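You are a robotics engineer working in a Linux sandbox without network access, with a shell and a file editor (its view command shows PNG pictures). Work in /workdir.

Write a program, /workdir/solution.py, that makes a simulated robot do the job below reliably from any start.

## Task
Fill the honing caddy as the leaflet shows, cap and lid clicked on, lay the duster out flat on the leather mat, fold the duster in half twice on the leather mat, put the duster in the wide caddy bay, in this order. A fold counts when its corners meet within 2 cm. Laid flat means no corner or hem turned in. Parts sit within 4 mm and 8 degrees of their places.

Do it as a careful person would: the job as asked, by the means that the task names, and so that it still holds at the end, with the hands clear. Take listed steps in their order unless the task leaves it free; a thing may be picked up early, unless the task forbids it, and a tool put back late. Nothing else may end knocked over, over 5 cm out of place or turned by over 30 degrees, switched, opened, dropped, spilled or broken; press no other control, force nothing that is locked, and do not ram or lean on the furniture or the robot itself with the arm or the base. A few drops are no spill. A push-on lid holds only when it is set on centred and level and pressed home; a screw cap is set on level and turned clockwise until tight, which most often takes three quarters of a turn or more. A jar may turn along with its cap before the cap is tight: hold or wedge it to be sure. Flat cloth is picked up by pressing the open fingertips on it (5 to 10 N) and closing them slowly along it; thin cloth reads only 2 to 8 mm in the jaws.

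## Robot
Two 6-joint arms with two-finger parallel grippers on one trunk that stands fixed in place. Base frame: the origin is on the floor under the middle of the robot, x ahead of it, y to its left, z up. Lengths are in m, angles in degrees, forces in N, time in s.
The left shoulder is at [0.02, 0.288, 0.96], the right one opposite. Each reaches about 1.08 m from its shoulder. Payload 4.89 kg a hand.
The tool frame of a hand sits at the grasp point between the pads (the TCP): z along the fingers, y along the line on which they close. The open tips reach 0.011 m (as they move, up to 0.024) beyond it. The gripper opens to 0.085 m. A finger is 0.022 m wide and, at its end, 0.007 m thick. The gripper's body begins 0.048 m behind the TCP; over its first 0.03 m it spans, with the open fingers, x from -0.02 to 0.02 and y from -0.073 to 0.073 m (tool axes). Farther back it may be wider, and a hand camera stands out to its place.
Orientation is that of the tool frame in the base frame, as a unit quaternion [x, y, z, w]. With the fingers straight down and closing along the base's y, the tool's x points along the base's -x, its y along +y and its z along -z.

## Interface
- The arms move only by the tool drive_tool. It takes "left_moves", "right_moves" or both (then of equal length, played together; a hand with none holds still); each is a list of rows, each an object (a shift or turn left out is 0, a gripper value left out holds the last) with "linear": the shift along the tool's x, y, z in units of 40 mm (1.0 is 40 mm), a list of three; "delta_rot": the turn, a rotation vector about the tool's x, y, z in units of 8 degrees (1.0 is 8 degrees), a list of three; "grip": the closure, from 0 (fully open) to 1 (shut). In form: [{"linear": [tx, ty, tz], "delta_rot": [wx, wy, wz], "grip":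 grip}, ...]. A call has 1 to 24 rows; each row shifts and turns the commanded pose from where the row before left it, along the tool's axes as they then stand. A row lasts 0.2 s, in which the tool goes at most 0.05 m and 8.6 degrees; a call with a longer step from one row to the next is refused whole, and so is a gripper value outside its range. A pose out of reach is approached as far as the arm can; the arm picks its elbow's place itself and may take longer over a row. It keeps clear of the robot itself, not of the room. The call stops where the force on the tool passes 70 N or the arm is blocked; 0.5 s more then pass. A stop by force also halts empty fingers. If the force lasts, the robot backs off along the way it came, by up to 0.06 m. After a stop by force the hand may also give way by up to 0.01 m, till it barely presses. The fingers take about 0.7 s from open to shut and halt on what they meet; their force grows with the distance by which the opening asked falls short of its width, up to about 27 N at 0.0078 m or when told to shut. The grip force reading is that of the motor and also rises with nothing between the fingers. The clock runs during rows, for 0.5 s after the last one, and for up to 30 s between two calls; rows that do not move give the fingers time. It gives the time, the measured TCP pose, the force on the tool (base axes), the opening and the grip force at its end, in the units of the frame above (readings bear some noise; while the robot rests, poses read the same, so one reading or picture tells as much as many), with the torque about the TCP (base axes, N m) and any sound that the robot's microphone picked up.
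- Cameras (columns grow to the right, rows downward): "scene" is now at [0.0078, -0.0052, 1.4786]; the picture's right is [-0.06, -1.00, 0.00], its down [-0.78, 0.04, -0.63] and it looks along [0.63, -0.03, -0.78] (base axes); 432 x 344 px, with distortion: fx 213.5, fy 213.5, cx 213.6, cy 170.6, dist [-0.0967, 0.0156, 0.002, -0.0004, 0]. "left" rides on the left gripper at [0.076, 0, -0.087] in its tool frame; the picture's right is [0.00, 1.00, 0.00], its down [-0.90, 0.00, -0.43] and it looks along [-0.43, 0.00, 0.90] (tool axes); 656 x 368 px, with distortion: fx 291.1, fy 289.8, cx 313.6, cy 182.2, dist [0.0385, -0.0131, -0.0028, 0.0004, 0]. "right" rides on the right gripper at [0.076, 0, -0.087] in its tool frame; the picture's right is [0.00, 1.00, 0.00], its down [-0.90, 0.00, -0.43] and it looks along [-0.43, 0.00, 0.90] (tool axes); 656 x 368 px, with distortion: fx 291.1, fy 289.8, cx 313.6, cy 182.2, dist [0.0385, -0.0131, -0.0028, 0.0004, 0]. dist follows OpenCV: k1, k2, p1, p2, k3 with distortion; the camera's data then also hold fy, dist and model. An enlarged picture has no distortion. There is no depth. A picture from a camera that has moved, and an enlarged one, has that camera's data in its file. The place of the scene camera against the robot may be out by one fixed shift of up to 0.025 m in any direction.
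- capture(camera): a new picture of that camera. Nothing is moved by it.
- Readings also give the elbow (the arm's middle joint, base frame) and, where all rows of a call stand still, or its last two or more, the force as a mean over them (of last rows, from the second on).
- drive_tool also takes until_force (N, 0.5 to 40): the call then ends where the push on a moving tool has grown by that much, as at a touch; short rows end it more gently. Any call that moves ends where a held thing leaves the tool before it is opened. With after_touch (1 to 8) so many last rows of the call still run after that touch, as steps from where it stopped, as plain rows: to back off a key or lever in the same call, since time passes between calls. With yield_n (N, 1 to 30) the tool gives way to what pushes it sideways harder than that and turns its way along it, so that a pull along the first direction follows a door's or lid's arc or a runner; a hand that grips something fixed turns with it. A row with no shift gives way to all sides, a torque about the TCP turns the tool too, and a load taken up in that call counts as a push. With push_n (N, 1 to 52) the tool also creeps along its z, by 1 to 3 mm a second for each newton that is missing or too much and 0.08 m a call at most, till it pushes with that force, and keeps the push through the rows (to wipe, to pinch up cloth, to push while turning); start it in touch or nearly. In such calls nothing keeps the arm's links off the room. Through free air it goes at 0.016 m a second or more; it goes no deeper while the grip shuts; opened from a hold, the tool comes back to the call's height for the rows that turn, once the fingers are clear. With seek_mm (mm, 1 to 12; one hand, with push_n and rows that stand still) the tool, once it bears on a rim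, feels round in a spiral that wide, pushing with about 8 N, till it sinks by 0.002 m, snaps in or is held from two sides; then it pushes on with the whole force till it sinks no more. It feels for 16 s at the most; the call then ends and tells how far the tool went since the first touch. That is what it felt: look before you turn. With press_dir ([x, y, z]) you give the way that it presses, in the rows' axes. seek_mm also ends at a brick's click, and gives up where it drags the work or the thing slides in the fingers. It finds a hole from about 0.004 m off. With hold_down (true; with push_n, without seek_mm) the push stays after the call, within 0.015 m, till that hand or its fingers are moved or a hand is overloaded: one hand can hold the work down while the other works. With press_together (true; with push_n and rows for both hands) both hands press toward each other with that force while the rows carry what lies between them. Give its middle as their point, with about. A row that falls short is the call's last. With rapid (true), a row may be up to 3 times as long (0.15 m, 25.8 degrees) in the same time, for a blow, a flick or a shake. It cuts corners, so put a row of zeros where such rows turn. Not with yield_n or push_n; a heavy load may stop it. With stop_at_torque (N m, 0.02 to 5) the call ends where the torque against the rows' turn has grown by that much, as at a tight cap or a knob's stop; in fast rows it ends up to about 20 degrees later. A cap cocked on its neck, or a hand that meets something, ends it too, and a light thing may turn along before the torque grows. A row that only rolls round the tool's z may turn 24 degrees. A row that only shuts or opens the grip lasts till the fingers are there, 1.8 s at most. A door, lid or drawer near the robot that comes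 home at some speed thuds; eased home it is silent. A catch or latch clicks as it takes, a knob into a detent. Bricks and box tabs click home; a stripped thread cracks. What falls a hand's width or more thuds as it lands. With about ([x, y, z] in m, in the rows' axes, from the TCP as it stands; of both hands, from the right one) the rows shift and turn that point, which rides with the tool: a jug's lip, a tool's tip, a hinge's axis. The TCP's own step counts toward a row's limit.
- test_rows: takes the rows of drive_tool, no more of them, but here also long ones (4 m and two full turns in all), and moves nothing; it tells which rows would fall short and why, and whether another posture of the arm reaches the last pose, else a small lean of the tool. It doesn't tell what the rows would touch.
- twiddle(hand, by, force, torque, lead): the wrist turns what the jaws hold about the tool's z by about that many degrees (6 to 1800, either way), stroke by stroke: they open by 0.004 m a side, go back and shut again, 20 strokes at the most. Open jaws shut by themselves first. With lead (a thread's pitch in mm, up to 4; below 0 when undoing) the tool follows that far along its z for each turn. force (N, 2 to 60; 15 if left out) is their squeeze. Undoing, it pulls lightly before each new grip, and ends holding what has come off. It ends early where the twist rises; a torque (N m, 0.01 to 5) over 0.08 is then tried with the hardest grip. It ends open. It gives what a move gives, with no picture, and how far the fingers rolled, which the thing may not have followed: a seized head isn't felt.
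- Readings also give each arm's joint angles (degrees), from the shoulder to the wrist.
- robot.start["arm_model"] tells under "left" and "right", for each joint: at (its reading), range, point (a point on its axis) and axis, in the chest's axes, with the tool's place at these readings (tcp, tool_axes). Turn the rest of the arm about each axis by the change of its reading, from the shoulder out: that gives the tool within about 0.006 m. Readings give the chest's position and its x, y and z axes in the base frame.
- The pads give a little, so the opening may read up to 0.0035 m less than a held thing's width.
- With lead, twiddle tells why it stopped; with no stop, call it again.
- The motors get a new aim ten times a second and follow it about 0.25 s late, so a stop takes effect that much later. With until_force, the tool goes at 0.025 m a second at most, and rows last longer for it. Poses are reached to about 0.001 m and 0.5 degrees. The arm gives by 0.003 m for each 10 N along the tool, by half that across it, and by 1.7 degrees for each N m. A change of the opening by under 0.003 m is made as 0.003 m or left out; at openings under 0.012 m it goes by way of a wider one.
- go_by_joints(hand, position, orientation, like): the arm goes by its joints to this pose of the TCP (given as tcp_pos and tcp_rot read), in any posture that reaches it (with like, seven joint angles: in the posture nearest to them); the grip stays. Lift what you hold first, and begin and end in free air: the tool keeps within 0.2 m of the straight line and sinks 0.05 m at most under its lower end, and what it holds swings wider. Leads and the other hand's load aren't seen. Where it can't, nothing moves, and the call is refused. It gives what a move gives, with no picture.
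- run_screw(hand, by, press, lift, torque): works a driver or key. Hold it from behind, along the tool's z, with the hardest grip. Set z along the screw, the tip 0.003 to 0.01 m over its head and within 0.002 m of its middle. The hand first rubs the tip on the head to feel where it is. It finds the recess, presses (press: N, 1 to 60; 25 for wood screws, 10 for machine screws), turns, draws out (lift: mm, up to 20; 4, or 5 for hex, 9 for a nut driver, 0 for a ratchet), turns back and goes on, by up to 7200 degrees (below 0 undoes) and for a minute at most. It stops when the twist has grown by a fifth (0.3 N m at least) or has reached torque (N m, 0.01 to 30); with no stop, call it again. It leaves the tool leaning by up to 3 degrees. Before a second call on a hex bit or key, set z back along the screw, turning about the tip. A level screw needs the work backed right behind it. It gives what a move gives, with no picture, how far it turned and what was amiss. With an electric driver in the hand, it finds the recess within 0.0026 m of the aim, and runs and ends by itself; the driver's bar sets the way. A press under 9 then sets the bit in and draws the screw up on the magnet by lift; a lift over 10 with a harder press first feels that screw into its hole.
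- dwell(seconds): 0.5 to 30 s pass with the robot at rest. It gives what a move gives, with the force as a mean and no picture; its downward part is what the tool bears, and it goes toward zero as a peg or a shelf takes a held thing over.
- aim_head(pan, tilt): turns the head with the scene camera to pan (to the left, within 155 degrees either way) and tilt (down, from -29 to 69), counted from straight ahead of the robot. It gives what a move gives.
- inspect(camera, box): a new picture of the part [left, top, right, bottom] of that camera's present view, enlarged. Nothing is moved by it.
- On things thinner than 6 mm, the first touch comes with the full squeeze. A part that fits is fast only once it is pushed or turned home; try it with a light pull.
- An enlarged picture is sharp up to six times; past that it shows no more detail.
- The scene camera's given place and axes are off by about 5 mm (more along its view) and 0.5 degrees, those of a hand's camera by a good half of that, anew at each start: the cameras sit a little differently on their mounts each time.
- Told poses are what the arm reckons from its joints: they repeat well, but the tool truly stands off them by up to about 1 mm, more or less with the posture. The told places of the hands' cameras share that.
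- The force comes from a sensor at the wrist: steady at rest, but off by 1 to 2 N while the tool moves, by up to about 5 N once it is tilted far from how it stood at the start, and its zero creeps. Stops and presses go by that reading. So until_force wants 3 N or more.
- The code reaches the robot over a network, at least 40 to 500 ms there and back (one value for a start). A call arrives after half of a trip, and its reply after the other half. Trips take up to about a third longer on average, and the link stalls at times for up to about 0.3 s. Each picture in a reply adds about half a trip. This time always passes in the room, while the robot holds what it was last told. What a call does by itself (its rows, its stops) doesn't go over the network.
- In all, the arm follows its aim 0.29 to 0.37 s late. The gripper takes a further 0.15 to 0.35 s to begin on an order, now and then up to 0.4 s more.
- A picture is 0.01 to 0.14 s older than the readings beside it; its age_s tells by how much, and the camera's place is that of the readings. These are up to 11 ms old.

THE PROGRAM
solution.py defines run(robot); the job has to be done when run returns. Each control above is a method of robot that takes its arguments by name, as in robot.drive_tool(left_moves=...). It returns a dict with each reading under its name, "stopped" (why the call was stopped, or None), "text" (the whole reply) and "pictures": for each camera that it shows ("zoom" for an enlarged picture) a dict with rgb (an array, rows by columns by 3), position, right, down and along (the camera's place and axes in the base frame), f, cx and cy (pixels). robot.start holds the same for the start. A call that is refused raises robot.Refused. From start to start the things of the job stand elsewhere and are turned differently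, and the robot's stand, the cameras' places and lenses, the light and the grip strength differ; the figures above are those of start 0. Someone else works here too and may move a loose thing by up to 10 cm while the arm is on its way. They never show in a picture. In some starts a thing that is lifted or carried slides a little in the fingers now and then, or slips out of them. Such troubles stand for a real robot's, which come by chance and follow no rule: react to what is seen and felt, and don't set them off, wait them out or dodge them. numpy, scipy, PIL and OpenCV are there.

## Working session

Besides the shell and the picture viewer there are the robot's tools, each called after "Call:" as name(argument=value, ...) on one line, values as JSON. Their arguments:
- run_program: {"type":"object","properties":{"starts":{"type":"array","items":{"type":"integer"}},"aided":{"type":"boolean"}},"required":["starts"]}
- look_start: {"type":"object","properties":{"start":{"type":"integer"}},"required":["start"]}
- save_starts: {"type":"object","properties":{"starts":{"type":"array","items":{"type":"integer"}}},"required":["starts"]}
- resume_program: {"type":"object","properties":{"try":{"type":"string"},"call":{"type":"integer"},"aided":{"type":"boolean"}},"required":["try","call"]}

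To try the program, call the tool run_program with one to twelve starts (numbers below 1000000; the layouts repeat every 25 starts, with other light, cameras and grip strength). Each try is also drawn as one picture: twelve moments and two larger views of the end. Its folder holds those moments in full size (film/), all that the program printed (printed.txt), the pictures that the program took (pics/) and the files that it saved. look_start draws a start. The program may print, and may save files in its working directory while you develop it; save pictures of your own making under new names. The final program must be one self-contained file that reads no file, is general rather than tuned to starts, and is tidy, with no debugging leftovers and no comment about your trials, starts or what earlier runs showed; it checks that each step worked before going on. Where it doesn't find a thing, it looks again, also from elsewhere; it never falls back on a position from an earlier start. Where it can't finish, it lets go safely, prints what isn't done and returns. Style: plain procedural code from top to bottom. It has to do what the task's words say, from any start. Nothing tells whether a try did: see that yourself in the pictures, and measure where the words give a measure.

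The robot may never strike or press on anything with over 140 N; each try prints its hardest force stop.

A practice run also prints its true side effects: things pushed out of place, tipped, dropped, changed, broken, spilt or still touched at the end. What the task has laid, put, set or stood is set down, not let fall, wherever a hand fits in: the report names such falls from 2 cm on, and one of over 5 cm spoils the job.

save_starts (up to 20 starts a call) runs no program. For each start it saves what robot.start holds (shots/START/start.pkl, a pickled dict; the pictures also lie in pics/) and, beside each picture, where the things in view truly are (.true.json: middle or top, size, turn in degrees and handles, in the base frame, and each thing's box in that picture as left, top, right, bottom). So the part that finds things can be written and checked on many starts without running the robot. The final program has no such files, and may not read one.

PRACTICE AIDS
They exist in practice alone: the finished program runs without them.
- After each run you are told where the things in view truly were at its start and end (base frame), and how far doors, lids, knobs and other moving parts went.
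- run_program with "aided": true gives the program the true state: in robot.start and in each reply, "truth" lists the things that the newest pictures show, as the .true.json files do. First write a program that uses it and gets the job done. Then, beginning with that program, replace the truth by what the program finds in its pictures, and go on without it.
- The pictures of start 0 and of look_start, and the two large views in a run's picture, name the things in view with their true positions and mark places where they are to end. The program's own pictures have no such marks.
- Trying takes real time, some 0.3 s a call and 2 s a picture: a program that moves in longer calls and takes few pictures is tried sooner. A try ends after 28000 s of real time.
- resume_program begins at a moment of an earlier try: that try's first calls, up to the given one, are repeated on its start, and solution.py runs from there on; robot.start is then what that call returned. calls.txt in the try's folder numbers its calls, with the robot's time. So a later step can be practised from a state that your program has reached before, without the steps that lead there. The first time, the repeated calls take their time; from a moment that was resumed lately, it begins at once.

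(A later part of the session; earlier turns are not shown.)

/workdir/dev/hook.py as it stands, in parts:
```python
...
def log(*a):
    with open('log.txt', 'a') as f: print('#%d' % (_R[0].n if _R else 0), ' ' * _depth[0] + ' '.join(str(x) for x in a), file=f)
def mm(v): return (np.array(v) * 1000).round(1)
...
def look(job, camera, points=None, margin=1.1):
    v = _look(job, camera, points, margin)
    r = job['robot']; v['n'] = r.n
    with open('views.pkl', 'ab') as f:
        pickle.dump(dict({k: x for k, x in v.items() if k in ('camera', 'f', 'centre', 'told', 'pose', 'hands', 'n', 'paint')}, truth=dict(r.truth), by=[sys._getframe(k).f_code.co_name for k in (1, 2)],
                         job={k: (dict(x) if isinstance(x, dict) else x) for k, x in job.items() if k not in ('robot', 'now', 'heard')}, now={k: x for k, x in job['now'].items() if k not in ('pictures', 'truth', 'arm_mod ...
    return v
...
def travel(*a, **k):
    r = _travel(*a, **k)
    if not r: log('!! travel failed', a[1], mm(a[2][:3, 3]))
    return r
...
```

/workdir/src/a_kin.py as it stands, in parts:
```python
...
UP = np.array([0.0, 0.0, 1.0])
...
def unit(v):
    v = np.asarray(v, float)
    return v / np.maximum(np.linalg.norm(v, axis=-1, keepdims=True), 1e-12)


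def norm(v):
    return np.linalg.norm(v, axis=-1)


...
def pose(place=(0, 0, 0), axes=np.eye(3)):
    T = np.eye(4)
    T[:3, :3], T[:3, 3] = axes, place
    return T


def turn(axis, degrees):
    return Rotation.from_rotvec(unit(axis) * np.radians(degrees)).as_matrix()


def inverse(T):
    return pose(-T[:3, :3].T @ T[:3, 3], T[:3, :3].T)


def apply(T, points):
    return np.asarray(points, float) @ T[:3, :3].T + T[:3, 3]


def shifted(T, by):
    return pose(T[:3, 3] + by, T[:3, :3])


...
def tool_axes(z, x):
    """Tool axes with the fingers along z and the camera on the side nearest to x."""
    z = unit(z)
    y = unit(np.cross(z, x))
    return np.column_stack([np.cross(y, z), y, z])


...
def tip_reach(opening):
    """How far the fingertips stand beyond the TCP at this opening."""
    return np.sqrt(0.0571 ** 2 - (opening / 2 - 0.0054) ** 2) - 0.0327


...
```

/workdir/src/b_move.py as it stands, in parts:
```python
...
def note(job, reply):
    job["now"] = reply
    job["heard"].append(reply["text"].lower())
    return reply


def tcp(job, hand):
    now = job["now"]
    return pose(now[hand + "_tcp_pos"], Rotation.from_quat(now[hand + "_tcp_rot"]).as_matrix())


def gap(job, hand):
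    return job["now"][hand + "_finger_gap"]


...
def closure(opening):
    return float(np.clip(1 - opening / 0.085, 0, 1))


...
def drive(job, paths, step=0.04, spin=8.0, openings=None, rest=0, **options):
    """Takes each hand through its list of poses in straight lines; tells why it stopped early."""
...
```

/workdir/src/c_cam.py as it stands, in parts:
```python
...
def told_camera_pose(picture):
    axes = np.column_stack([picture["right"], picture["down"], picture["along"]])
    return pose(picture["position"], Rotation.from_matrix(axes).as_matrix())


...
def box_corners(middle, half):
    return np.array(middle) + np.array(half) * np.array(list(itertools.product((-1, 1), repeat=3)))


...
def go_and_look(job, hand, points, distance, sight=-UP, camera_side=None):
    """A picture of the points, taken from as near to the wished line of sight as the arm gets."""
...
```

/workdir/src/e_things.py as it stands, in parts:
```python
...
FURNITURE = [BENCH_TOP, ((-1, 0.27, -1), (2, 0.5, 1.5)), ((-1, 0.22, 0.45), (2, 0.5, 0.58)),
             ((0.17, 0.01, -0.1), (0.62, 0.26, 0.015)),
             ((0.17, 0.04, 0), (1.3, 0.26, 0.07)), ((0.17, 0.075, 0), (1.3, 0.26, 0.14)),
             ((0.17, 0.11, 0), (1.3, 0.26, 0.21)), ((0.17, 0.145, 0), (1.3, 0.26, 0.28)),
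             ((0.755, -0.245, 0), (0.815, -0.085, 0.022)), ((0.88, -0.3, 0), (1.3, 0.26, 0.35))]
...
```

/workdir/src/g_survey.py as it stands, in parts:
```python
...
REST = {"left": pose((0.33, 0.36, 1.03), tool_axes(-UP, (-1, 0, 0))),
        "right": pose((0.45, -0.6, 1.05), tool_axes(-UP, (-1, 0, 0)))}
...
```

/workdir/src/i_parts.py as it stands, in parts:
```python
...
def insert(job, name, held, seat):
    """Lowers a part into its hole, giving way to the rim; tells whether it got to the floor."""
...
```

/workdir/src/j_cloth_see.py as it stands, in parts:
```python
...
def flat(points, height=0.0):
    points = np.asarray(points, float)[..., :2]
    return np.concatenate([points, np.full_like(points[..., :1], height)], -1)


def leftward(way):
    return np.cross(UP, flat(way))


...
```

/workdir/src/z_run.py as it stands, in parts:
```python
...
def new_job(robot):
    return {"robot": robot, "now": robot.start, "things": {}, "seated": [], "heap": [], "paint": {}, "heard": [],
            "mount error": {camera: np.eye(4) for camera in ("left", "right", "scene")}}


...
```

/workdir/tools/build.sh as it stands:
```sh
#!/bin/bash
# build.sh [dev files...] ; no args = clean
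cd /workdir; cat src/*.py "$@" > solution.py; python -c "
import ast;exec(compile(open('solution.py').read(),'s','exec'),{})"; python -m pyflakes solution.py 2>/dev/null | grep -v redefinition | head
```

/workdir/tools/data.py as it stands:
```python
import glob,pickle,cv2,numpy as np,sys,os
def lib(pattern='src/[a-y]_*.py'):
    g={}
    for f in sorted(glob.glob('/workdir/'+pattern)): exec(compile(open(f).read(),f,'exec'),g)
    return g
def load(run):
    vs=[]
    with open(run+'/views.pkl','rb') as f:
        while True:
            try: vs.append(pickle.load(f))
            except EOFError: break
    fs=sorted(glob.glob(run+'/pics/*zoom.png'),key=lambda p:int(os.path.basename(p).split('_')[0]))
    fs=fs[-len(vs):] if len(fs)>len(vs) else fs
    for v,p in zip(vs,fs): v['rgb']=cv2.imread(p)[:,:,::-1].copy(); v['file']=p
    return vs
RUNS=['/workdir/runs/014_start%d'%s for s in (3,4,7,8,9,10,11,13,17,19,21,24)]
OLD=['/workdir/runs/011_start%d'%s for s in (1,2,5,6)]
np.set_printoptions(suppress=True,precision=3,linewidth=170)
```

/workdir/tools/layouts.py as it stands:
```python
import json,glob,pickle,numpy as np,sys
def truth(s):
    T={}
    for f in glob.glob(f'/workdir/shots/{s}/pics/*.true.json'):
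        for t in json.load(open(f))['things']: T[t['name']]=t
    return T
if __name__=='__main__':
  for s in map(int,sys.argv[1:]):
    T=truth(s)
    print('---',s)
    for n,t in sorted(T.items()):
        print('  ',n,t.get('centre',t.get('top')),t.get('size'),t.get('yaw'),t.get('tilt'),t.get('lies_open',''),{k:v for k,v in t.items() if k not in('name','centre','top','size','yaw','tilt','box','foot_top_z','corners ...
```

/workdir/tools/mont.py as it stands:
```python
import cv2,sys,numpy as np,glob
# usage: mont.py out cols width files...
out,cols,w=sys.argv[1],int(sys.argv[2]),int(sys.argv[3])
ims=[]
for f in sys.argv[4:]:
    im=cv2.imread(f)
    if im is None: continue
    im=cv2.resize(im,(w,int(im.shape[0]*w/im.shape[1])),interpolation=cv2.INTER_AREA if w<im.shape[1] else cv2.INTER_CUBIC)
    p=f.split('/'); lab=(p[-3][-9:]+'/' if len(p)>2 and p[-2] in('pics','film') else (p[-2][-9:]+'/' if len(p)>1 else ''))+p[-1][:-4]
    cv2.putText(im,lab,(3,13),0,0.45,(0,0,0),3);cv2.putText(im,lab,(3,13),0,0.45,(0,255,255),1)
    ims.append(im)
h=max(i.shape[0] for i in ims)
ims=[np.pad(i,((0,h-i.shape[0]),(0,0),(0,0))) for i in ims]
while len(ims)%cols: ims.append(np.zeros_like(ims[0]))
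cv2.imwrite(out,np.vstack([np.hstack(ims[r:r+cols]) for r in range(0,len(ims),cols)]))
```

View /workdir/pics/m1.png

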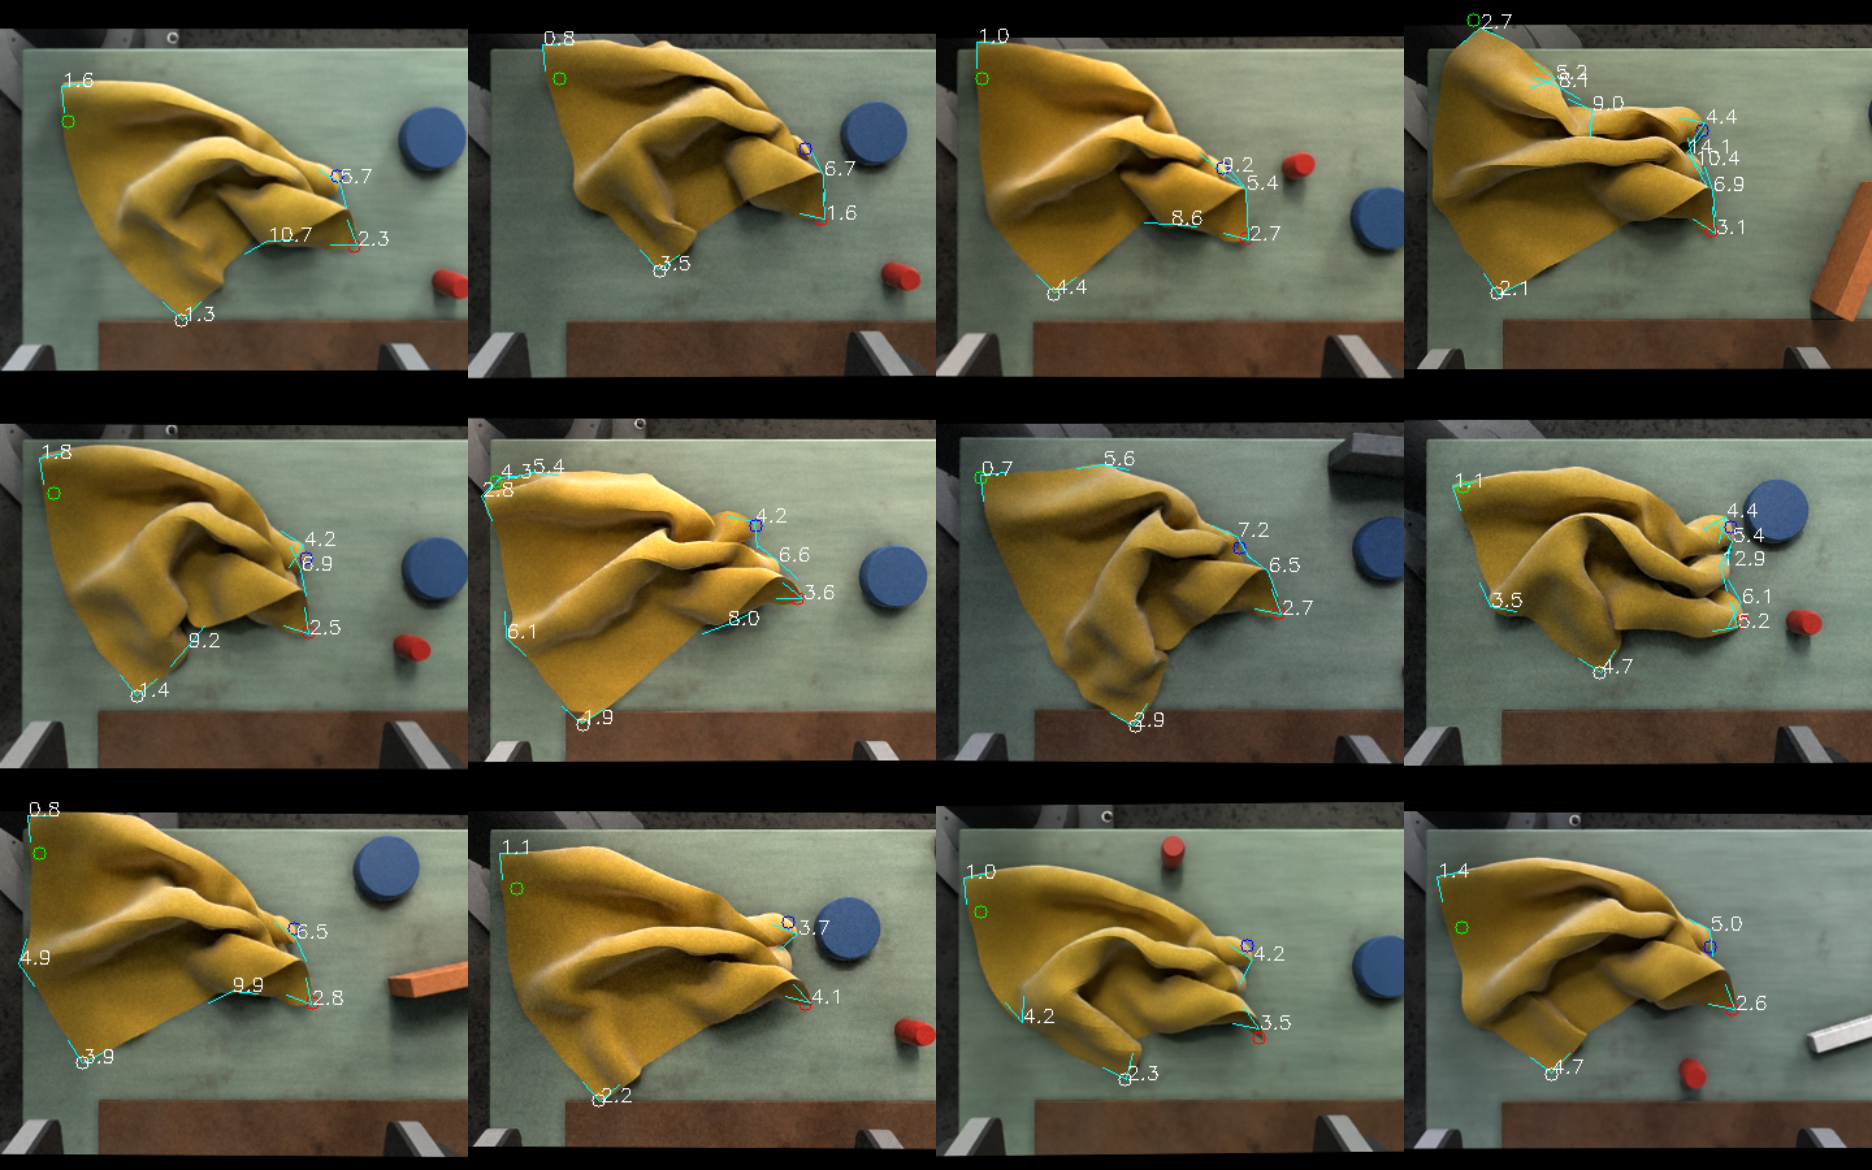

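```bash
cd /workdir && ls runs runs/016_start33 runs/016_start33/film start0/pics; cat dev/cloth1.py dev/t_see.py
```

```text
runs:
002_start1
004_start0
005_start0
006_start0
007_start0
008_start0
009_start0
010_start0
011_start1
011_start2
011_start5
011_start6
012_start1
013_start1
014_start10
014_start11
014_start13
014_start17
014_start19
014_start21
014_start24
014_start3
014_start4
014_start7
014_start8
014_start9
015_start0
015_start3
015_start7
016_start26
016_start27
016_start30
016_start31
016_start33
016_start34
016_start35
016_start37
016_start43
016_start44
016_start46
016_start49

runs/016_start33:
calls.txt
film
film.png
held.pkl
log.txt
pics
printed.txt
solution.py
views.pkl

runs/016_start33/film:
00_0s.png
01_20s.png
02_50s.png
03_71s.png
04_94s.png
05_115s.png
06_145s.png
07_172s.png
08_214s.png
09_253s.png
10_314s.png
11_359s.png

start0/pics:
000_left.json
000_left.png
000_right.json
000_right.png
000_scene.json
000_scene.png
def obstacles(job,ignore=()):
    B=job['bench']
    return stack_solids([block(B,[-.22,-.345,-.1],[1.3,.26,0]),block(B,[-1,.24,-1],[2,.5,1.5]),block(B,[.185,.04,0],[1.3,.25,.13]),block(B,[.185,.1,0],[1.3,.25,.28]),block(B,[.88,-.3,0],[1.3,.25,.35]),block(B,[.18,-.345,0],[.9,.05,.03]),block(B,[.55,-.345,0],[.9,.05,.1])])
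def run(robot):
    job,robot=setup(robot); B=job['bench']=shifted(M,-0.003*UP); u,v=B[:3,0],B[:3,1]
    c=corners(job)
    b2=unit(u+0.75*v); b3=unit(-v)
    travel(job,'left',pose([*c[3][:2],0.85],tool_axes(-UP,turn(UP,-90)@b3)))
    pinch(job,'left',c[3]+0.03*b3,turn(UP,-90)@b3,0.04,pics=False)
    travel(job,'right',pose([*c[2][:2],0.85],tool_axes(-UP,turn(UP,-90)@b2)))
    pinch(job,'right',c[2]+0.03*b2,turn(UP,-90)@b2,0.04,pics=False)
    bl,br=unit(u-v),unit(u+v)
    RL,RR=tool_axes(-UP,turn(UP,-90)@bl),tool_axes(-UP,turn(UP,-90)@br)
    def both(pts,**k): return drive(job,{'left':[pose(apply(M,[a,b+w/2,h+0.024]),RL) for a,b,h,w in pts],'right':[pose(apply(M,[a,b-w/2,h+0.024]),RR) for a,b,h,w in pts]},**k)
    drive(job,{h:[shifted(tcp(job,h),0.24*UP)] for h in('left','right')},step=0.03)
    both([(0,-0.1,0.27,0.15)],step=0.03,rest=2); state(job)
    both([(0,-0.1,0.27,0.22)],step=0.0015,until_force=3)
    w=norm((tcp(job,'left')-tcp(job,'right'))[:3,3]); print(w,force(job,'left')@v,force(job,'right')@v)
    look(job,'scene',box(apply(M,[0,-0.1,0.15]),0.13)); state(job)
    w-=0.005
    both([(0.11,0,0.25,w),(0.12,0,0.22,w),(-0.06,0,0.04,w),(-0.105,0,0.025,w),(-0.1,0,0.001,w)],step=0.02); state(job)
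    look(job,'left'); look(job,'right')
    note(job,robot.drive_tool(**{h+'_moves':[{'grip':closure(o)} for o in (0.015,0.03,0.045)] for h in('left','right')}))
    both([(-0.1,0,0.1,w)]); state(job)
    travel(job,'right',pose([0.45,-0.3,1.0],tool_axes(-UP,[-1,0,0])))
    go_and_look(job,'left',apply(B,box([0,0,0],np.array([.16,.16,0]))),0.38,camera_side=-u)
import sys,time; sys.path.insert(0,'tools')
from data import *
from layouts import truth
globals().update(lib())
NAMES={'brush':'brass wire brush','bottle':'honing oil bottle','pot':'polishing paste pot','cap':'nozzle cap','lid':'paste pot lid','caddy':'honing caddy','mat':'leather mat'}
def prep(run):
    vs=load(run); T=dict(truth(int(run.split('start')[1]))); T.update(vs[10]['truth'])
    for k,v in enumerate(vs): v['paint']=bench_paint(vs[0 if k<2 else 5]['rgb'])
    for v in vs: v['rgb']=v['rgb'].astype(np.float32)
    return vs,T
def err(name,P,T):
    if P is None: return 'NONE'
    t=T[NAMES.get(name,name)]; return '%+.1f,%+.1f'%tuple((apply(P,SHAPES[name]['middle'])-t.get('centre',t.get('top')))[:2]*1000)

def setup(run):
    vs,T=prep(run); job={'things':{},'heap':[]}
    M=search(job,vs[:1],'mat'); out=[err('mat',M,T),round(wrap(bearing(M[:,0])+45,90),1)]
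    job['bench']=pose(M[:3,3],turn(UP,wrap(bearing(M[:,0])+45,90)-45))
    C=search(job,vs[:1],'caddy'); out+=[err('caddy',C,T)]
    C=search(job,vs[4:7],'caddy'); out+=[err('caddy',C,T)]
    (C,n),(_,n2)=sorted([caddy_by_dots(job,vs[5],C@pose(axes=turn(UP,a)),[.01,.01,0,0,0,2],.01) for a in(0,180)],key=lambda c:-c[1])
    job['things']['caddy']=C; out+=[n,n2,[len(find_dots(job,v,C,.013)[0]) for v in vs[4:11]]]
    E,C=calibrate(job,vs[4:7],vs[7:11]); job['things']['caddy']=C; job['E']=E
    for v in vs[2:11]: v['pose']=v['told']@E; v.pop('clear',None)
    M=search(job,vs[2:3],'mat'); out+=[err('caddy',C,T),round(wrap(bearing(C[:,0])-T['honing caddy']['yaw']),1),err('mat',M,T),round(wrap(bearing(M[:,0])+45,90),2),(E[:3,3]*1000).round(1),turn_between(np.eye(4),E).round(2)]
    job['bench']=pose(M[:3,3],turn(UP,wrap(bearing(M[:,0])+45,90)-45))
    return job,vs,T,out
if __name__=='__main__':
  for run in RUNS+OLD[1:2]:
    t=time.time(); job,vs,T,out=setup(run); print(run[-7:],*out,round(time.time()-t,1)); out=[]
    for n in list(SHAPES)[2:]:
        P=search(job,vs[3:7],n)
        if P is None: out.append(n+' NONE'); continue
        _,m,s=fit(job,vs[3:7],n,P,[.01,.01,0,0,0,5],0.003); job['things'][n]=P
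        out.append('%s %.2f'%(err(n,P,T),m))
    print('    ',*out,round(time.time()-t,1),sep='|')
```

```bash
cd /workdir && cat > src/k_cloth.py <<'EOF'


# ---------------------------------------------------------------- handling the duster

def hand_at(job, place, inward, side, lean=0.0, splay=0.0):
    """The tool pose whose shut fingertips are at the place and close along the inward way.

    The camera stands to the left of that way (side 1) or to its right (-1).
    The wrist leans inward by so many degrees, and toward the camera's side by the splay."""
    camera = side * leftward(inward)
    axes = turn(camera, side * lean) @ turn(inward, -side * splay) @ tool_axes(-UP, camera)
    return job["bench"] @ pose(place, axes) @ pose(-tip_reach(0) * UP)


def finger_rows(side, first, last, count):
    """Rows that change the opening while the hand shifts so that the inner finger stands still."""
    openings = [*np.linspace(first, last, count + 1)[1:], last, last]
    shifts = [0, *[side * (first - last) / 2 / count] * count, 0]
    return [{"linear": [0, shift / 0.04, 0], "grip": closure(opening)} for shift, opening in zip(shifts, openings)]


def pinch(job, holds, sides, opening):
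    """Presses the open fingertips on the cloth and gathers it; tells whether each hand holds some."""
    starts = {hand: T @ pose([0, -sides[hand] * opening / 2, 0]) for hand, T in holds.items()}
    for hand, T in starts.items():
        if not travel(job, hand, shifted(T, 0.06 * UP), opening, ignore=["duster"], rest=0):
            return False
    drive(job, {hand: [shifted(T, 0.015 * UP)] for hand, T in starts.items()}, step=0.02)
    drive(job, {hand: [shifted(T, 0.001 * UP)] for hand, T in starts.items()}, step=0.005, until_force=4)
    rows = {hand + "_moves": [{"linear": [0, 0, 0]}] * 5 + finger_rows(sides[hand], opening, 0, 7) + [{"linear": [0, 0, 0]}]
            for hand in holds}
    note(job, job["robot"].drive_tool(**rows, push_n=8))
    drive(job, {hand: [shifted(T, 0.012 * UP)] for hand, T in holds.items()}, step=0.006)
    return all(gap(job, hand) > 0.0008 for hand in holds)


def unpinch(job, sides, opening=0.06):
    note(job, job["robot"].drive_tool(**{hand + "_moves": finger_rows(side, 0, opening, 4) for hand, side in sides.items()}))
EOF
cat > dev/clothlib.py <<'EOF'

def fake_job(robot):
    job = new_job(robot); job['head'] = told_camera_pose(robot.start['pictures']['scene'])
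    job['paint'] = {c: np.array([0, 0, 4.5]) for c in ('left', 'right', 'scene')}
    if 'leather mat' not in robot.truth or 'duster' not in robot.truth:
        drive(job, {hand: [T] for hand, T in REST.items()}); look(job, 'scene')
    B = job['bench'] = job['things']['mat'] = pose(np.array(robot.truth['leather mat']['top']) - .003 * UP, turn(UP, -45))
    FURNITURE.append(((.18, -.345, 0), (.9, .05, .045))); FURNITURE.append(((.5, -.345, 0), (.9, .05, .1)))
    return job
U, V = np.eye(3)[:2]
def own(job): return apply(inverse(job['bench']), job['robot'].truth['duster']['own_corners'])
def state(job, tag=''):
    d = job['robot'].truth['duster']; c = own(job)
    log('CLOTH', tag, mm(c).round().astype(int).tolist(), 'sides', mm(norm(c - np.roll(c, -1, 0))).round(), d['lies_open'], 'top', mm(d['top_z'] - .743), 'real', round(time.time() - _t0))
def jaws(job, hand): return look(job, hand, apply(tcp(job, hand), box_corners((0, 0, .01), (.02, .07, .03))))
def overview(job, tag=''):
    travel(job, 'left', REST['left'], opening=.085)
    go_and_look(job, 'right', apply(job['bench'], box_corners((0, -.02, 0), (.17, .17, .01))), .42, job['bench'][:3, :3] @ (0, .15, -1)); state(job, tag)
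SIDES = {'right': 1, 'left': -1}
def pair(job, stops, way, width, sides=SIDES, splay=0):
    """stops: (place, lean)"""
    return {h: [hand_at(job, np.array(p) + SIDES[h] * width / 2 * leftward(way), way, sides[h], lean, splay) for p, lean in stops] for h in sides}
def lay(job, held_len, lean, pics=True):
    tips = {h: apply(inverse(job['bench']) @ tcp(job, h), tip_reach(0) * UP) for h in SIDES}
    mid = (tips['left'] + tips['right']) / 2; w = norm(tips['left'] - tips['right']) - .01
    drive(job, pair(job, [(flat(mid, .16) - .03 * V, 20), ((0, .0, .26), 30)], -V, max(w, .13)), step=.03, rest=1)
    drive(job, pair(job, [((0, .0, .26), 30)], -V, .235), step=.002, until_force=3)
    w = norm((tcp(job, 'left') - tcp(job, 'right'))[:3, 3]); log('width', mm(w)); w -= .005
    if pics: look(job, 'scene', apply(job['bench'], box_corners((0, 0, .15), .13))); state(job, 'hang')
    end = -.12 + held_len
    drive(job, pair(job, [((0, .02, .26), 30), ((0, .165, .25), 35), ((0, .165, .25 - held_len), 35), ((0, end + .07, .05), lean), ((0, end, .012), lean)], -V, w), step=.025)
    if pics: jaws(job, 'right')
    state(job, 'down')
    unpinch(job, SIDES)
    if pics: jaws(job, 'right')
    drive(job, {h: [shifted(tcp(job, h), job['bench'][:3, :3] @ by) for by in ((0, -.05, .004), (0, -.07, .06))] for h in SIDES}, step=.015)
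EOF
cat > dev/cloth2.py <<'EOF'
def experiment(robot):
    job = fake_job(robot); c = own(job); state(job)
    h30 = unit(flat(c[0] - c[3])); i3 = turn(UP, -100) @ h30
    i0 = unit(-U - .35 * V)
    holds = {'right': hand_at(job, flat(c[0]) + .04 * i0, i0, 1), 'left': hand_at(job, flat(c[3]) + .042 * i3 + .012 * h30, i3, -1)}
    ok = pinch(job, holds, SIDES, .03); log('pinch', ok); jaws(job, 'left'); jaws(job, 'right')
    lay(job, .04, 45); overview(job, 'first')
    for opening, flap, lean in ((.03, .01, 45), (.022, .008, 45), (.03, .002, 45), (.03, .01, 20)):
        c = own(job); far = c[np.argsort(c[:, 1])[2:]]; far = far[np.argsort(far[:, 0])]
        along = unit(flat(far[1] - far[0])); way = -leftward(along)
        holds = {h: hand_at(job, flat(p, .003) + (opening + flap) * way - SIDES[h] * .012 * along, way, SIDES[h]) for h, p in (('right', far[1]), ('left', far[0]))}
        ok = pinch(job, holds, SIDES, opening); log('pinch', opening, flap, lean, ok); jaws(job, 'right')
        if ok: lay(job, opening + flap, lean)
        else: unpinch(job, SIDES); drive(job, {h: [shifted(tcp(job, h), .06 * UP)] for h in SIDES})
        overview(job, 'again')
EOF
tools/build.sh dev/hook.py dev/clothlib.py dev/cloth2.py
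python - <<'EOF'
import sys; sys.path.insert(0,'/workdir/tools')
from layouts import truth
from data import *
globals().update(lib())
for s in range(25):
    T=truth(s); B=pose(np.array(T['leather mat']['top'])-.003*UP,turn(UP,-45))
    near=[(n,(apply(inverse(B),t.get('centre',t.get('top')))[:2]*1000).round().astype(int).tolist()) for n,t in T.items() if n not in('leather mat','duster') and ('centre' in t or 'top' in t) and apply(inverse(B),t.get('centre',t.get('top')))[0]<.17]
    print(s,near)
EOF
```

```text
0 [('nozzle cap', [93, -198]), ('paste pot lid', [64, -296])]
1 [('fine slip stone', [101, -202]), ('paste pot lid', [25, -313])]
2 [('medium bench stone', [153, -342]), ('fine slip stone', [144, -199]), ('nozzle cap', [76, -226])]
3 [('nozzle cap', [111, -185]), ('paste pot lid', [100, -293])]
4 [('nozzle cap', [95, -192]), ('paste pot lid', [78, -299])]
5 [('coarse bench stone', [169, -340]), ('nozzle cap', [87, -202]), ('paste pot lid', [72, -273])]
6 [('nozzle cap', [150, -320]), ('paste pot lid', [108, -261])]
7 [('nozzle cap', [45, -274]), ('paste pot lid', [112, -235])]
8 [('medium bench stone', [107, -213]), ('paste pot lid', [151, -315])]
9 [('nozzle cap', [81, -204]), ('paste pot lid', [102, -264])]
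10 [('paste pot lid', [93, -257])]
11 [('coarse bench stone', [120, -343]), ('nozzle cap', [136, -185]), ('paste pot lid', [112, -279])]
12 [('coarse bench stone', [102, -264]), ('nozzle cap', [64, -204]), ('paste pot lid', [101, -317])]
13 [('nozzle cap', [72, -223]), ('paste pot lid', [54, -307])]
14 [('nozzle cap', [37, -308]), ('paste pot lid', [133, -339])]
15 [('coarse bench stone', [146, -297]), ('nozzle cap', [104, -309]), ('paste pot lid', [97, -204])]
16 [('medium bench stone', [138, -213]), ('paste pot lid', [89, -342])]
17 [('medium bench stone', [117, -252]), ('paste pot lid', [64, -332])]
18 [('nozzle cap', [47, -271]), ('paste pot lid', [118, -227])]
19 [('nozzle cap', [107, -210]), ('paste pot lid', [59, -287])]
20 [('medium bench stone', [115, -197]), ('paste pot lid', [102, -280])]
21 [('paste pot lid', [114, -258])]
22 [('nozzle cap', [128, -233]), ('paste pot lid', [122, -287])]
23 [('nozzle cap', [-1, -185]), ('paste pot lid', [73, -323])]
24 [('fine slip stone', [117, -211]), ('nozzle cap', [-11, -179]), ('paste pot lid', [169, -293])]
```

Call:
run_program(starts=[3,10], aided=true)

```text
start 3: the program ran to its end; ended at 77 s after 44 calls; force stops 0; side effects: none; picture: runs/019_start3/film.png
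truly, at the start (base frame, m): honing caddy middle [0.903, -0.193, 0.755], turned -47.0 degrees; coarse bench stone middle [0.779, -0.276, 0.761], turned -46.0 degrees; coarse slip stone middle [0.856, -0.391, 0.746], turned 0.0 degrees; medium bench stone middle [0.69, -0.197, 0.761], turned -41.0 degrees; medium slip stone middle [0.752, -0.324, 0.746], turned -135.0 degrees; fine bench stone middle [0.873, -0.358, 0.761], turned -46.0 degrees; fine slip stone middle [0.663, -0.233, 0.746], turned 0.0 degrees; brass wire brush middle [0.96, -0.434, 0.746], turned -139.0 degrees; honing oil bottle middle [1.024, -0.451, 0.79], turned 156.0 degrees; polishing paste pot middle [1.1, -0.368, 0.764], turned -112.0 degrees; nozzle cap middle [0.669, -0.046, 0.754], turned -24.0 degrees; paste pot lid middle [0.584, -0.115, 0.746], turned -23.0 degrees; duster middle [0.492, 0.023, 0.754], its own corners [[0.6, -0.018, 0.749], [0.553, -0.046, 0.744], [0.377, 0.07, 0.741], [0.547, 0.117, 0.741]], 41% lying open; leather mat top [0.721, 0.163, 0.743], turned -45.0 degrees; wide caddy bay top [0.853, -0.139, 0.748], turned -47.0 degrees
truly, at the end (base frame, m): honing caddy middle [0.903, -0.193, 0.755], turned -47.0 degrees; coarse bench stone middle [0.779, -0.276, 0.761], turned -46.0 degrees; coarse slip stone middle [0.856, -0.391, 0.746], turned 0.0 degrees; medium bench stone middle [0.69, -0.197, 0.761], turned -41.0 degrees; medium slip stone middle [0.752, -0.324, 0.746], turned -135.0 degrees; fine bench stone middle [0.873, -0.358, 0.761], turned -46.0 degrees; fine slip stone middle [0.663, -0.233, 0.746], turned 0.0 degrees; brass wire brush middle [0.96, -0.434, 0.746], turned -139.0 degrees; honing oil bottle middle [1.024, -0.451, 0.79], turned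 156.0 degrees; nozzle cap middle [0.669, -0.046, 0.754], turned -24.0 degrees; paste pot lid middle [0.584, -0.115, 0.746], turned -23.0 degrees; duster middle [0.773, 0.351, 0.761], its own corners [[0.853, 0.351, 0.749], [0.69, 0.269, 0.744], [0.698, 0.42, 0.741], [0.797, 0.452, 0.745]], 33% lying open; leather mat top [0.721, 0.163, 0.743], turned -45.0 degrees; wide caddy bay top [0.853, -0.139, 0.748], turned -47.0 degrees
calls 44 real 204 cpu 1

start 10: the program ran to its end; ended at 67 s after 43 calls; force stops 0; side effects: none; picture: runs/019_start10/film.png
truly, at the start (base frame, m): honing caddy middle [0.912, -0.152, 0.755], turned -48.0 degrees; coarse bench stone middle [0.754, -0.349, 0.761], turned 136.0 degrees; coarse slip stone middle [0.862, -0.406, 0.746], turned 0.0 degrees; medium bench stone middle [0.694, -0.152, 0.761], turned -38.0 degrees; medium slip stone middle [0.746, -0.277, 0.746], turned -135.0 degrees; fine bench stone middle [0.85, -0.306, 0.761], turned -54.0 degrees; fine slip stone middle [0.648, -0.177, 0.746], turned -135.0 degrees; brass wire brush middle [0.972, -0.424, 0.746], turned -128.0 degrees; honing oil bottle middle [1.111, -0.344, 0.79], turned -124.0 degrees; polishing paste pot middle [0.997, -0.515, 0.764], turned -168.0 degrees; nozzle cap middle [0.691, -0.227, 0.754], turned 119.0 degrees; paste pot lid middle [0.605, -0.086, 0.746], turned 0.0 degrees; duster middle [0.47, 0.04, 0.755], its own corners [[0.567, -0.025, 0.754], [0.504, -0.042, 0.75], [0.339, 0.075, 0.741], [0.518, 0.16, 0.744]], 47% lying open; leather mat top [0.721, 0.162, 0.743], turned -45.0 degrees; wide caddy bay top [0.863, -0.097, 0.748], turned -48.0 degrees
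truly, at the end (base frame, m): honing caddy middle [0.912, -0.152, 0.755], turned -48.0 degrees; coarse bench stone middle [0.754, -0.349, 0.761], turned 136.0 degrees; coarse slip stone middle [0.862, -0.406, 0.746], turned 0.0 degrees; medium bench stone middle [0.694, -0.152, 0.761], turned -38.0 degrees; medium slip stone middle [0.746, -0.277, 0.746], turned -135.0 degrees; fine bench stone middle [0.85, -0.306, 0.761], turned -54.0 degrees; fine slip stone middle [0.648, -0.177, 0.746], turned -135.0 degrees; brass wire brush middle [0.972, -0.424, 0.746], turned -128.0 degrees; honing oil bottle middle [1.111, -0.344, 0.79], turned -124.0 degrees; polishing paste pot middle [0.997, -0.515, 0.764], turned -168.0 degrees; nozzle cap middle [0.691, -0.227, 0.754], turned 119.0 degrees; paste pot lid middle [0.605, -0.086, 0.746], turned 0.0 degrees; duster middle [0.908, 0.163, 0.756], its own corners [[1.052, 0.111, 0.744], [0.911, 0.181, 0.744], [0.819, 0.125, 0.745], [0.849, 0.136, 0.745]], 43% lying open; leather mat top [0.721, 0.162, 0.743], turned -45.0 degrees; wide caddy bay top [0.863, -0.097, 0.748], turned -48.0 degrees
calls 43 real 190 cpu 1
```

```bash
cd /workdir && cut -c1-230 runs/019_start3/log.txt; grep -v '^#[0-9]* *\. ' runs/019_start10/log.txt | cut -c1-200; rm -f pics/m1.png; python tools/mont.py pics/m1.png 4 460 $(ls runs/019_start3/pics/*zoom.png | head -6) $(ls runs/019_start10/pics/*zoom.png | head -6)
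```

```text
#0 CLOTH  [[42, -214, 9], [29, -267, 4], [-178, -309, 1], [-90, -156, 1]] sides [ 55. 211. 176. 145.] 0.41 top 45.0 real 0
#1 . 2.1 {'rapid': True} r6 [577.3  -6.9 824.8] F[1.3 0.3 0.6] g30.4 
#2 . 4.2 {'rapid': True} l6 [524.4  99.8 824. ] F[ 0.3 -0.3 -0.2] g30.0 
#3 . 5.8 {} l3 [525.5 101.4 778.9] F[0.7 0.1 0.8] g30.0 r3 [577.1  -6.9 779.2] F[0.1 1.2 0.3] g30.4 
#4 . 7.3 {'until_force': 4} l3 [524.8  99.8 765.4] F[0.4 0.1 0.8] g30.0 r3 [577.5  -8.  766. ] F[0.3 0.7 3.5] g30.4 
#5 . 11.7 {'push_n': 8} l15 [512.3  96.5 765.5] F[2.8 0.7 8.3] g2.0 r15 [565.3  -1.2 766.4] F[ 3.4 -0.9  9.1] g1.6 
#6 . 13.0 {} l2 [508.5  97.5 772.3] F[ 0.6  0.  -0.2] g2.0 r2 [563.7  -0.4 772.6] F[0.4 0.6 0.2] g1.2 
#6 pinch True
#9 . 18.8 {} l20 [ 666.7  201.  1021.4] F[ 0.4  0.5 -1.3] g2.0 r20 [ 756.9  109.4 1020.6] F[ 0.9 -1.3 -1. ] g0.4 
#10 . 24.5 {'until_force': 3} l24 [ 634.9  232.4 1020.8] F[ 0.8  0.9 -1.3] g2.0 r24 [ 789.7   77.1 1021.1] F[ 1.2 -0.3 -1.1] g0.4 
#11 . 26.2 {'until_force': 3} l4 [ 629.6  237.9 1020.5] F[ 1.   0.3 -1.3] g2.0 r4 [ 794.9   71.5 1021.2] F[ 1.   0.3 -1.2] g0.4 
#11 width 234.5
#12 CLOTH hang [[-115, 63, 99], [-35, -79, 4], [-220, 2, 75], [-125, 15, 253]] sides [189. 214. 202. 162.] 0.19 top 266.0 real 118
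#13 . 29.0 {} l23 [ 746.5  350.6 1010.8] F[ 0.1  1.1 -1.6] g2.0 r23 [ 891.9  172.3 1010.1] F[ 1.1 -1.  -0.5] g0.4 !! right hand out of reach, approached as far as the arm can: row 7 (row 7: joint 3 at its end (1 is at the shoulder
#14 CLOTH down [[-80, 224, 82], [-95, 52, 4], [-208, 153, 63], [-122, 180, 246]] sides [189. 162. 204. 175.] 0.2 top 258.0 real 131
#15 . 32.0 {} l6 [ 750.6  354.9 1014.9] F[-0.3  1.1 -1.8] g30.0 r6 [ 891.4  172.1 1011.4] F[ 1.  -1.3 -0.6] g29.6 !! right hand out of reach, approached as far as the arm can: row 2 (row 2: joint 3 at its end (1 is at the shoulder
#17 . 35.0 {} l8 [ 702.5  305.7 1074.8] F[ 0.4  1.1 -1.5] g30.0 r8 [ 842.3  123.4 1071.5] F[ 1.7 -1.3 -1.3] g29.6 
#18 . 37.2 {'rapid': True} l6 [ 330.2  359.8 1031.3] F[0.6 0.  0.2] g85.2 
#19 . 39.9 {'rapid': True} r9 [ 675.9  122.4 1052.5] F[1.2 0.3 0.8] g85.2 
#20 CLOTH first [[-40, 226, 9], [-97, 53, 4], [-198, 166, 1], [-151, 258, 5]] sides [182. 151. 104. 116.] 0.33 top 68.0 real 151
#20 !! travel failed right [825.3 349.4 827.1]
#20 pinch 0.03 0.01 45 False
#22 . 43.9 {} l6 [ 329.4  389.6 1031.6] F[ 0.5 -0.2  0.2] g60.0 r6 [ 697.1  100.6 1053.2] F[-0.8  0.6  0.1] g60.0 
#23 . 45.4 {} l2 [ 329.4  389.4 1091.7] F[ 0.2  0.2 -0.3] g60.0 r2 [ 695.8   99.7 1081.8] F[-0.4  0.5  0.6] g60.0 !! right hand out of reach, approached as far as the arm can: row 2 (row 2: joint 3 at its end (1 is at the shoulder
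#24 . 47.5 {'rapid': True} l2 [ 330.4  360.5 1030.1] F[0.  0.  0.4] g84.8 
#25 . 49.9 {'rapid': True} r4 [ 676.   121.2 1053.1] F[ 0.6 -0.3  0.8] g85.2 
#26 CLOTH again [[-40, 226, 9], [-97, 53, 4], [-198, 166, 1], [-151, 258, 5]] sides [182. 151. 104. 116.] 0.33 top 68.0 real 166
#26 !! travel failed right [830.6 352.3 827.1]
#26 pinch 0.022 0.008 45 False
#28 . 53.6 {} l6 [ 329.7  389.8 1030.1] F[ 0.2 -0.8 -0.2] g60.0 r6 [ 697.3   99.4 1053.6] F[-0.9  1.1  0.4] g60.0 
#29 . 55.0 {} l2 [ 329.6  389.8 1090. ] F[-0.2  0.  -0.4] g60.0 r2 [ 695.8   98.8 1082. ] F[0.2 1.3 0.7] g60.0 !! right hand out of reach, approached as far as the arm can: row 2 (row 2: joint 3 at its end (1 is at the shoulder); 
#30 . 57.0 {'rapid': True} l2 [ 331.   360.2 1030.4] F[0.2 0.5 0.4] g84.8 
#31 . 58.7 {'rapid': True} r4 [ 675.5  121.8 1053.1] F[0.5 0.3 0.2] g84.8 
#32 CLOTH again [[-40, 226, 9], [-97, 53, 4], [-198, 166, 1], [-151, 258, 5]] sides [182. 151. 104. 116.] 0.33 top 68.0 real 179
#32 !! travel failed right [832.3 353.3 827.1]
#32 pinch 0.03 0.002 45 False
#34 . 62.5 {} l6 [ 329.8  390.1 1030.1] F[ 0.  -0.4  0.2] g60.8 r6 [ 697.7  100.4 1053.5] F[0.2 1.  0. ] g60.4 
#35 . 63.9 {} l2 [ 330.6  390.2 1090.4] F[-0.1  0.1 -0.1] g60.8 r2 [ 696.    98.9 1082.1] F[0.6 0.8 0.6] g60.4 !! right hand out of reach, approached as far as the arm can: row 2 (row 2: joint 3 at its end (1 is at the shoulder); 
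#36 . 65.9 {'rapid': True} l2 [ 330.2  359.8 1029.8] F[0.  0.1 0.3] g85.2 
#37 . 67.4 {'rapid': True} r3 [ 675.8  122.2 1053.2] F[0.7 0.4 0.6] g85.2 
#38 CLOTH again [[-40, 226, 9], [-97, 53, 4], [-198, 166, 1], [-151, 258, 5]] sides [182. 151. 104. 116.] 0.33 top 68.0 real 192
#38 !! travel failed right [825.3 349.4 827.1]
#38 pinch 0.03 0.01 20 False
#40 . 71.9 {} l6 [ 330.3  390.2 1029.6] F[ 0.4 -0.4  0.1] g60.4 r6 [ 696.9  100.9 1053.6] F[0.4 1.  0.6] g60.0 
#41 . 73.1 {} l2 [ 330.   390.  1059.7] F[ 0.5 -0.5  0.2] g60.4 r2 [ 696.4  100.4 1076.9] F[0.6 0.6 0.3] g60.0 !! right hand out of reach, approached as far as the arm can: row 1 (row 1: joint 3 at its end (1 is at the shoulder); 
#42 . 74.5 {'rapid': True} l2 [ 329.7  360.3 1029.4] F[0.2 0.3 0.5] g85.2 
#43 . 76.2 {'rapid': True} r4 [ 675.8  121.3 1053.3] F[1.  0.6 0.5] g85.2 
#44 CLOTH again [[-40, 226, 9], [-97, 53, 4], [-198, 166, 1], [-151, 258, 5]] sides [182. 151. 104. 116.] 0.33 top 68.0 real 204
#0 CLOTH  [[23, -241, 14], [-9, -298, 10], [-209, -332, 1], [-142, -145, 4]] sides [ 65. 202. 198. 192.] 0.47 top 45.0 real 0
#6 pinch False
#10 width 233.8
#11 CLOTH hang [[127, 8, 265], [115, 11, 80], [90, -21, 6], [95, -72, 80]] sides [186.  84.  90. 204.] 0.12 top 267.0 real 115
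#13 CLOTH down [[124, 150, 256], [112, 144, 70], [94, 42, 9], [100, 81, 65]] sides [186. 121.  68. 205.] 0.13 top 257.0 real 126
#19 CLOTH first [[270, 198, 4], [121, 148, 4], [96, 43, 5], [109, 72, 5]] sides [157. 108.  32. 204.] 0.43 top 45.0 real 143
#19 !! travel failed right [1030.1   93.9  827.1]
#19 pinch 0.03 0.01 45 False
#25 CLOTH again [[270, 198, 4], [121, 148, 4], [96, 43, 5], [109, 72, 5]] sides [157. 108.  32. 204.] 0.43 top 45.0 real 153
#25 !! travel failed right [1032.8   99.3  827.1]
#25 pinch 0.022 0.008 45 False
#31 CLOTH again [[270, 198, 4], [121, 148, 4], [96, 43, 5], [109, 72, 5]] sides [157. 108.  32. 204.] 0.43 top 45.0 real 166
#31 !! travel failed right [1033.7  101.1  827.1]
#31 pinch 0.03 0.002 45 False
#37 CLOTH again [[270, 198, 4], [121, 148, 4], [96, 43, 5], [109, 72, 5]] sides [157. 108.  32. 204.] 0.43 top 45.0 real 178
#37 !! travel failed right [1030.1   93.9  827.1]
#37 pinch 0.03 0.01 20 False
#43 CLOTH again [[270, 198, 4], [121, 148, 4], [96, 43, 5], [109, 72, 5]] sides [157. 108.  32. 204.] 0.43 top 45.0 real 190
```

View /workdir/pics/m1.png

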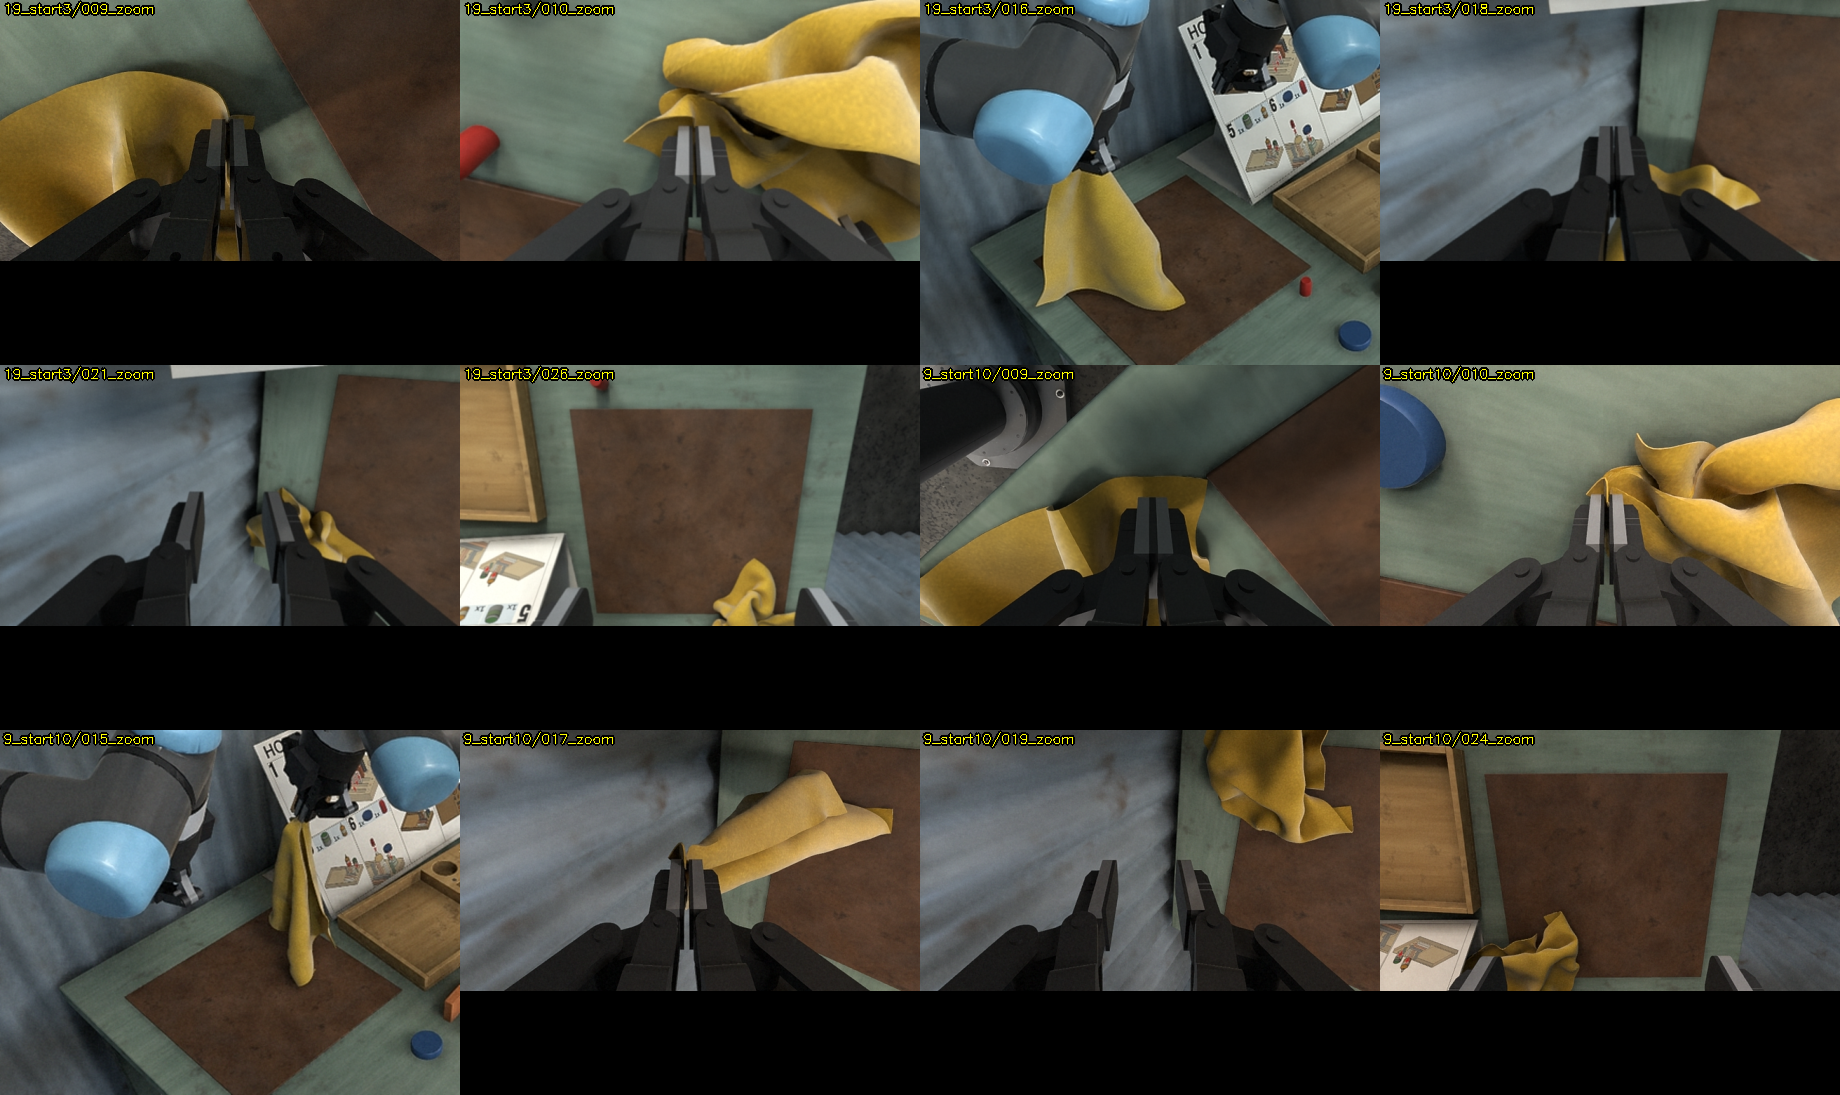

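```bash
cd /workdir && cat runs/010_start0/printed.txt; tail -8 runs/010_start0/calls.txt | cut -c1-150; ls runs/010_start0/pics | tail -8; rm -f pics/m1.png; python tools/mont.py pics/m1.png 2 700 $(ls runs/010_start0/pics/*zoom.png | tail -4)
```

```text
0.055 closed 0.7652 [ 0.  -0.2  3.1] 0.0027 lifted 0.0027
  cloth [[37, -229, 20], [20, -279, 1], [-177, -308, 29], [-116, -158, -2]] 0.39 0.794 # 7 40 18.3
  cloth [[-17, -105, 101], [24, -150, 174], [-11, -85, 376], [40, -65, 223]] 0.13 1.141 # 8 57 23.6
  cloth [[2, -73, 99], [-57, -112, 174], [15, -90, 371], [30, -135, 220]] 0.13 1.142 # 11 72 28.0
   #12 t=30.3 right hand out of reach, approached as far as the arm can: row 7 (row 7: joint 3 at its end (1 is at the shoulder); short by 0.007 m and 0.0 degrees)
  cloth [[24, -8, 13], [-60, -66, 13], [116, -35, 13], [22, -71, 2]] 0.24 0.79 # 16 97 37.5
9 23.7 s inspect
10 28.0 s drive_tool
11 28.1 s inspect
12 30.3 s drive_tool
13 32.2 s drive_tool
14 34.0 s drive_tool
15 37.5 s drive_tool
16 37.6 s inspect
008_zoom.json
008_zoom.png
012_zoom.json
012_zoom.png
014_zoom.json
014_zoom.png
021_zoom.json
021_zoom.png
```

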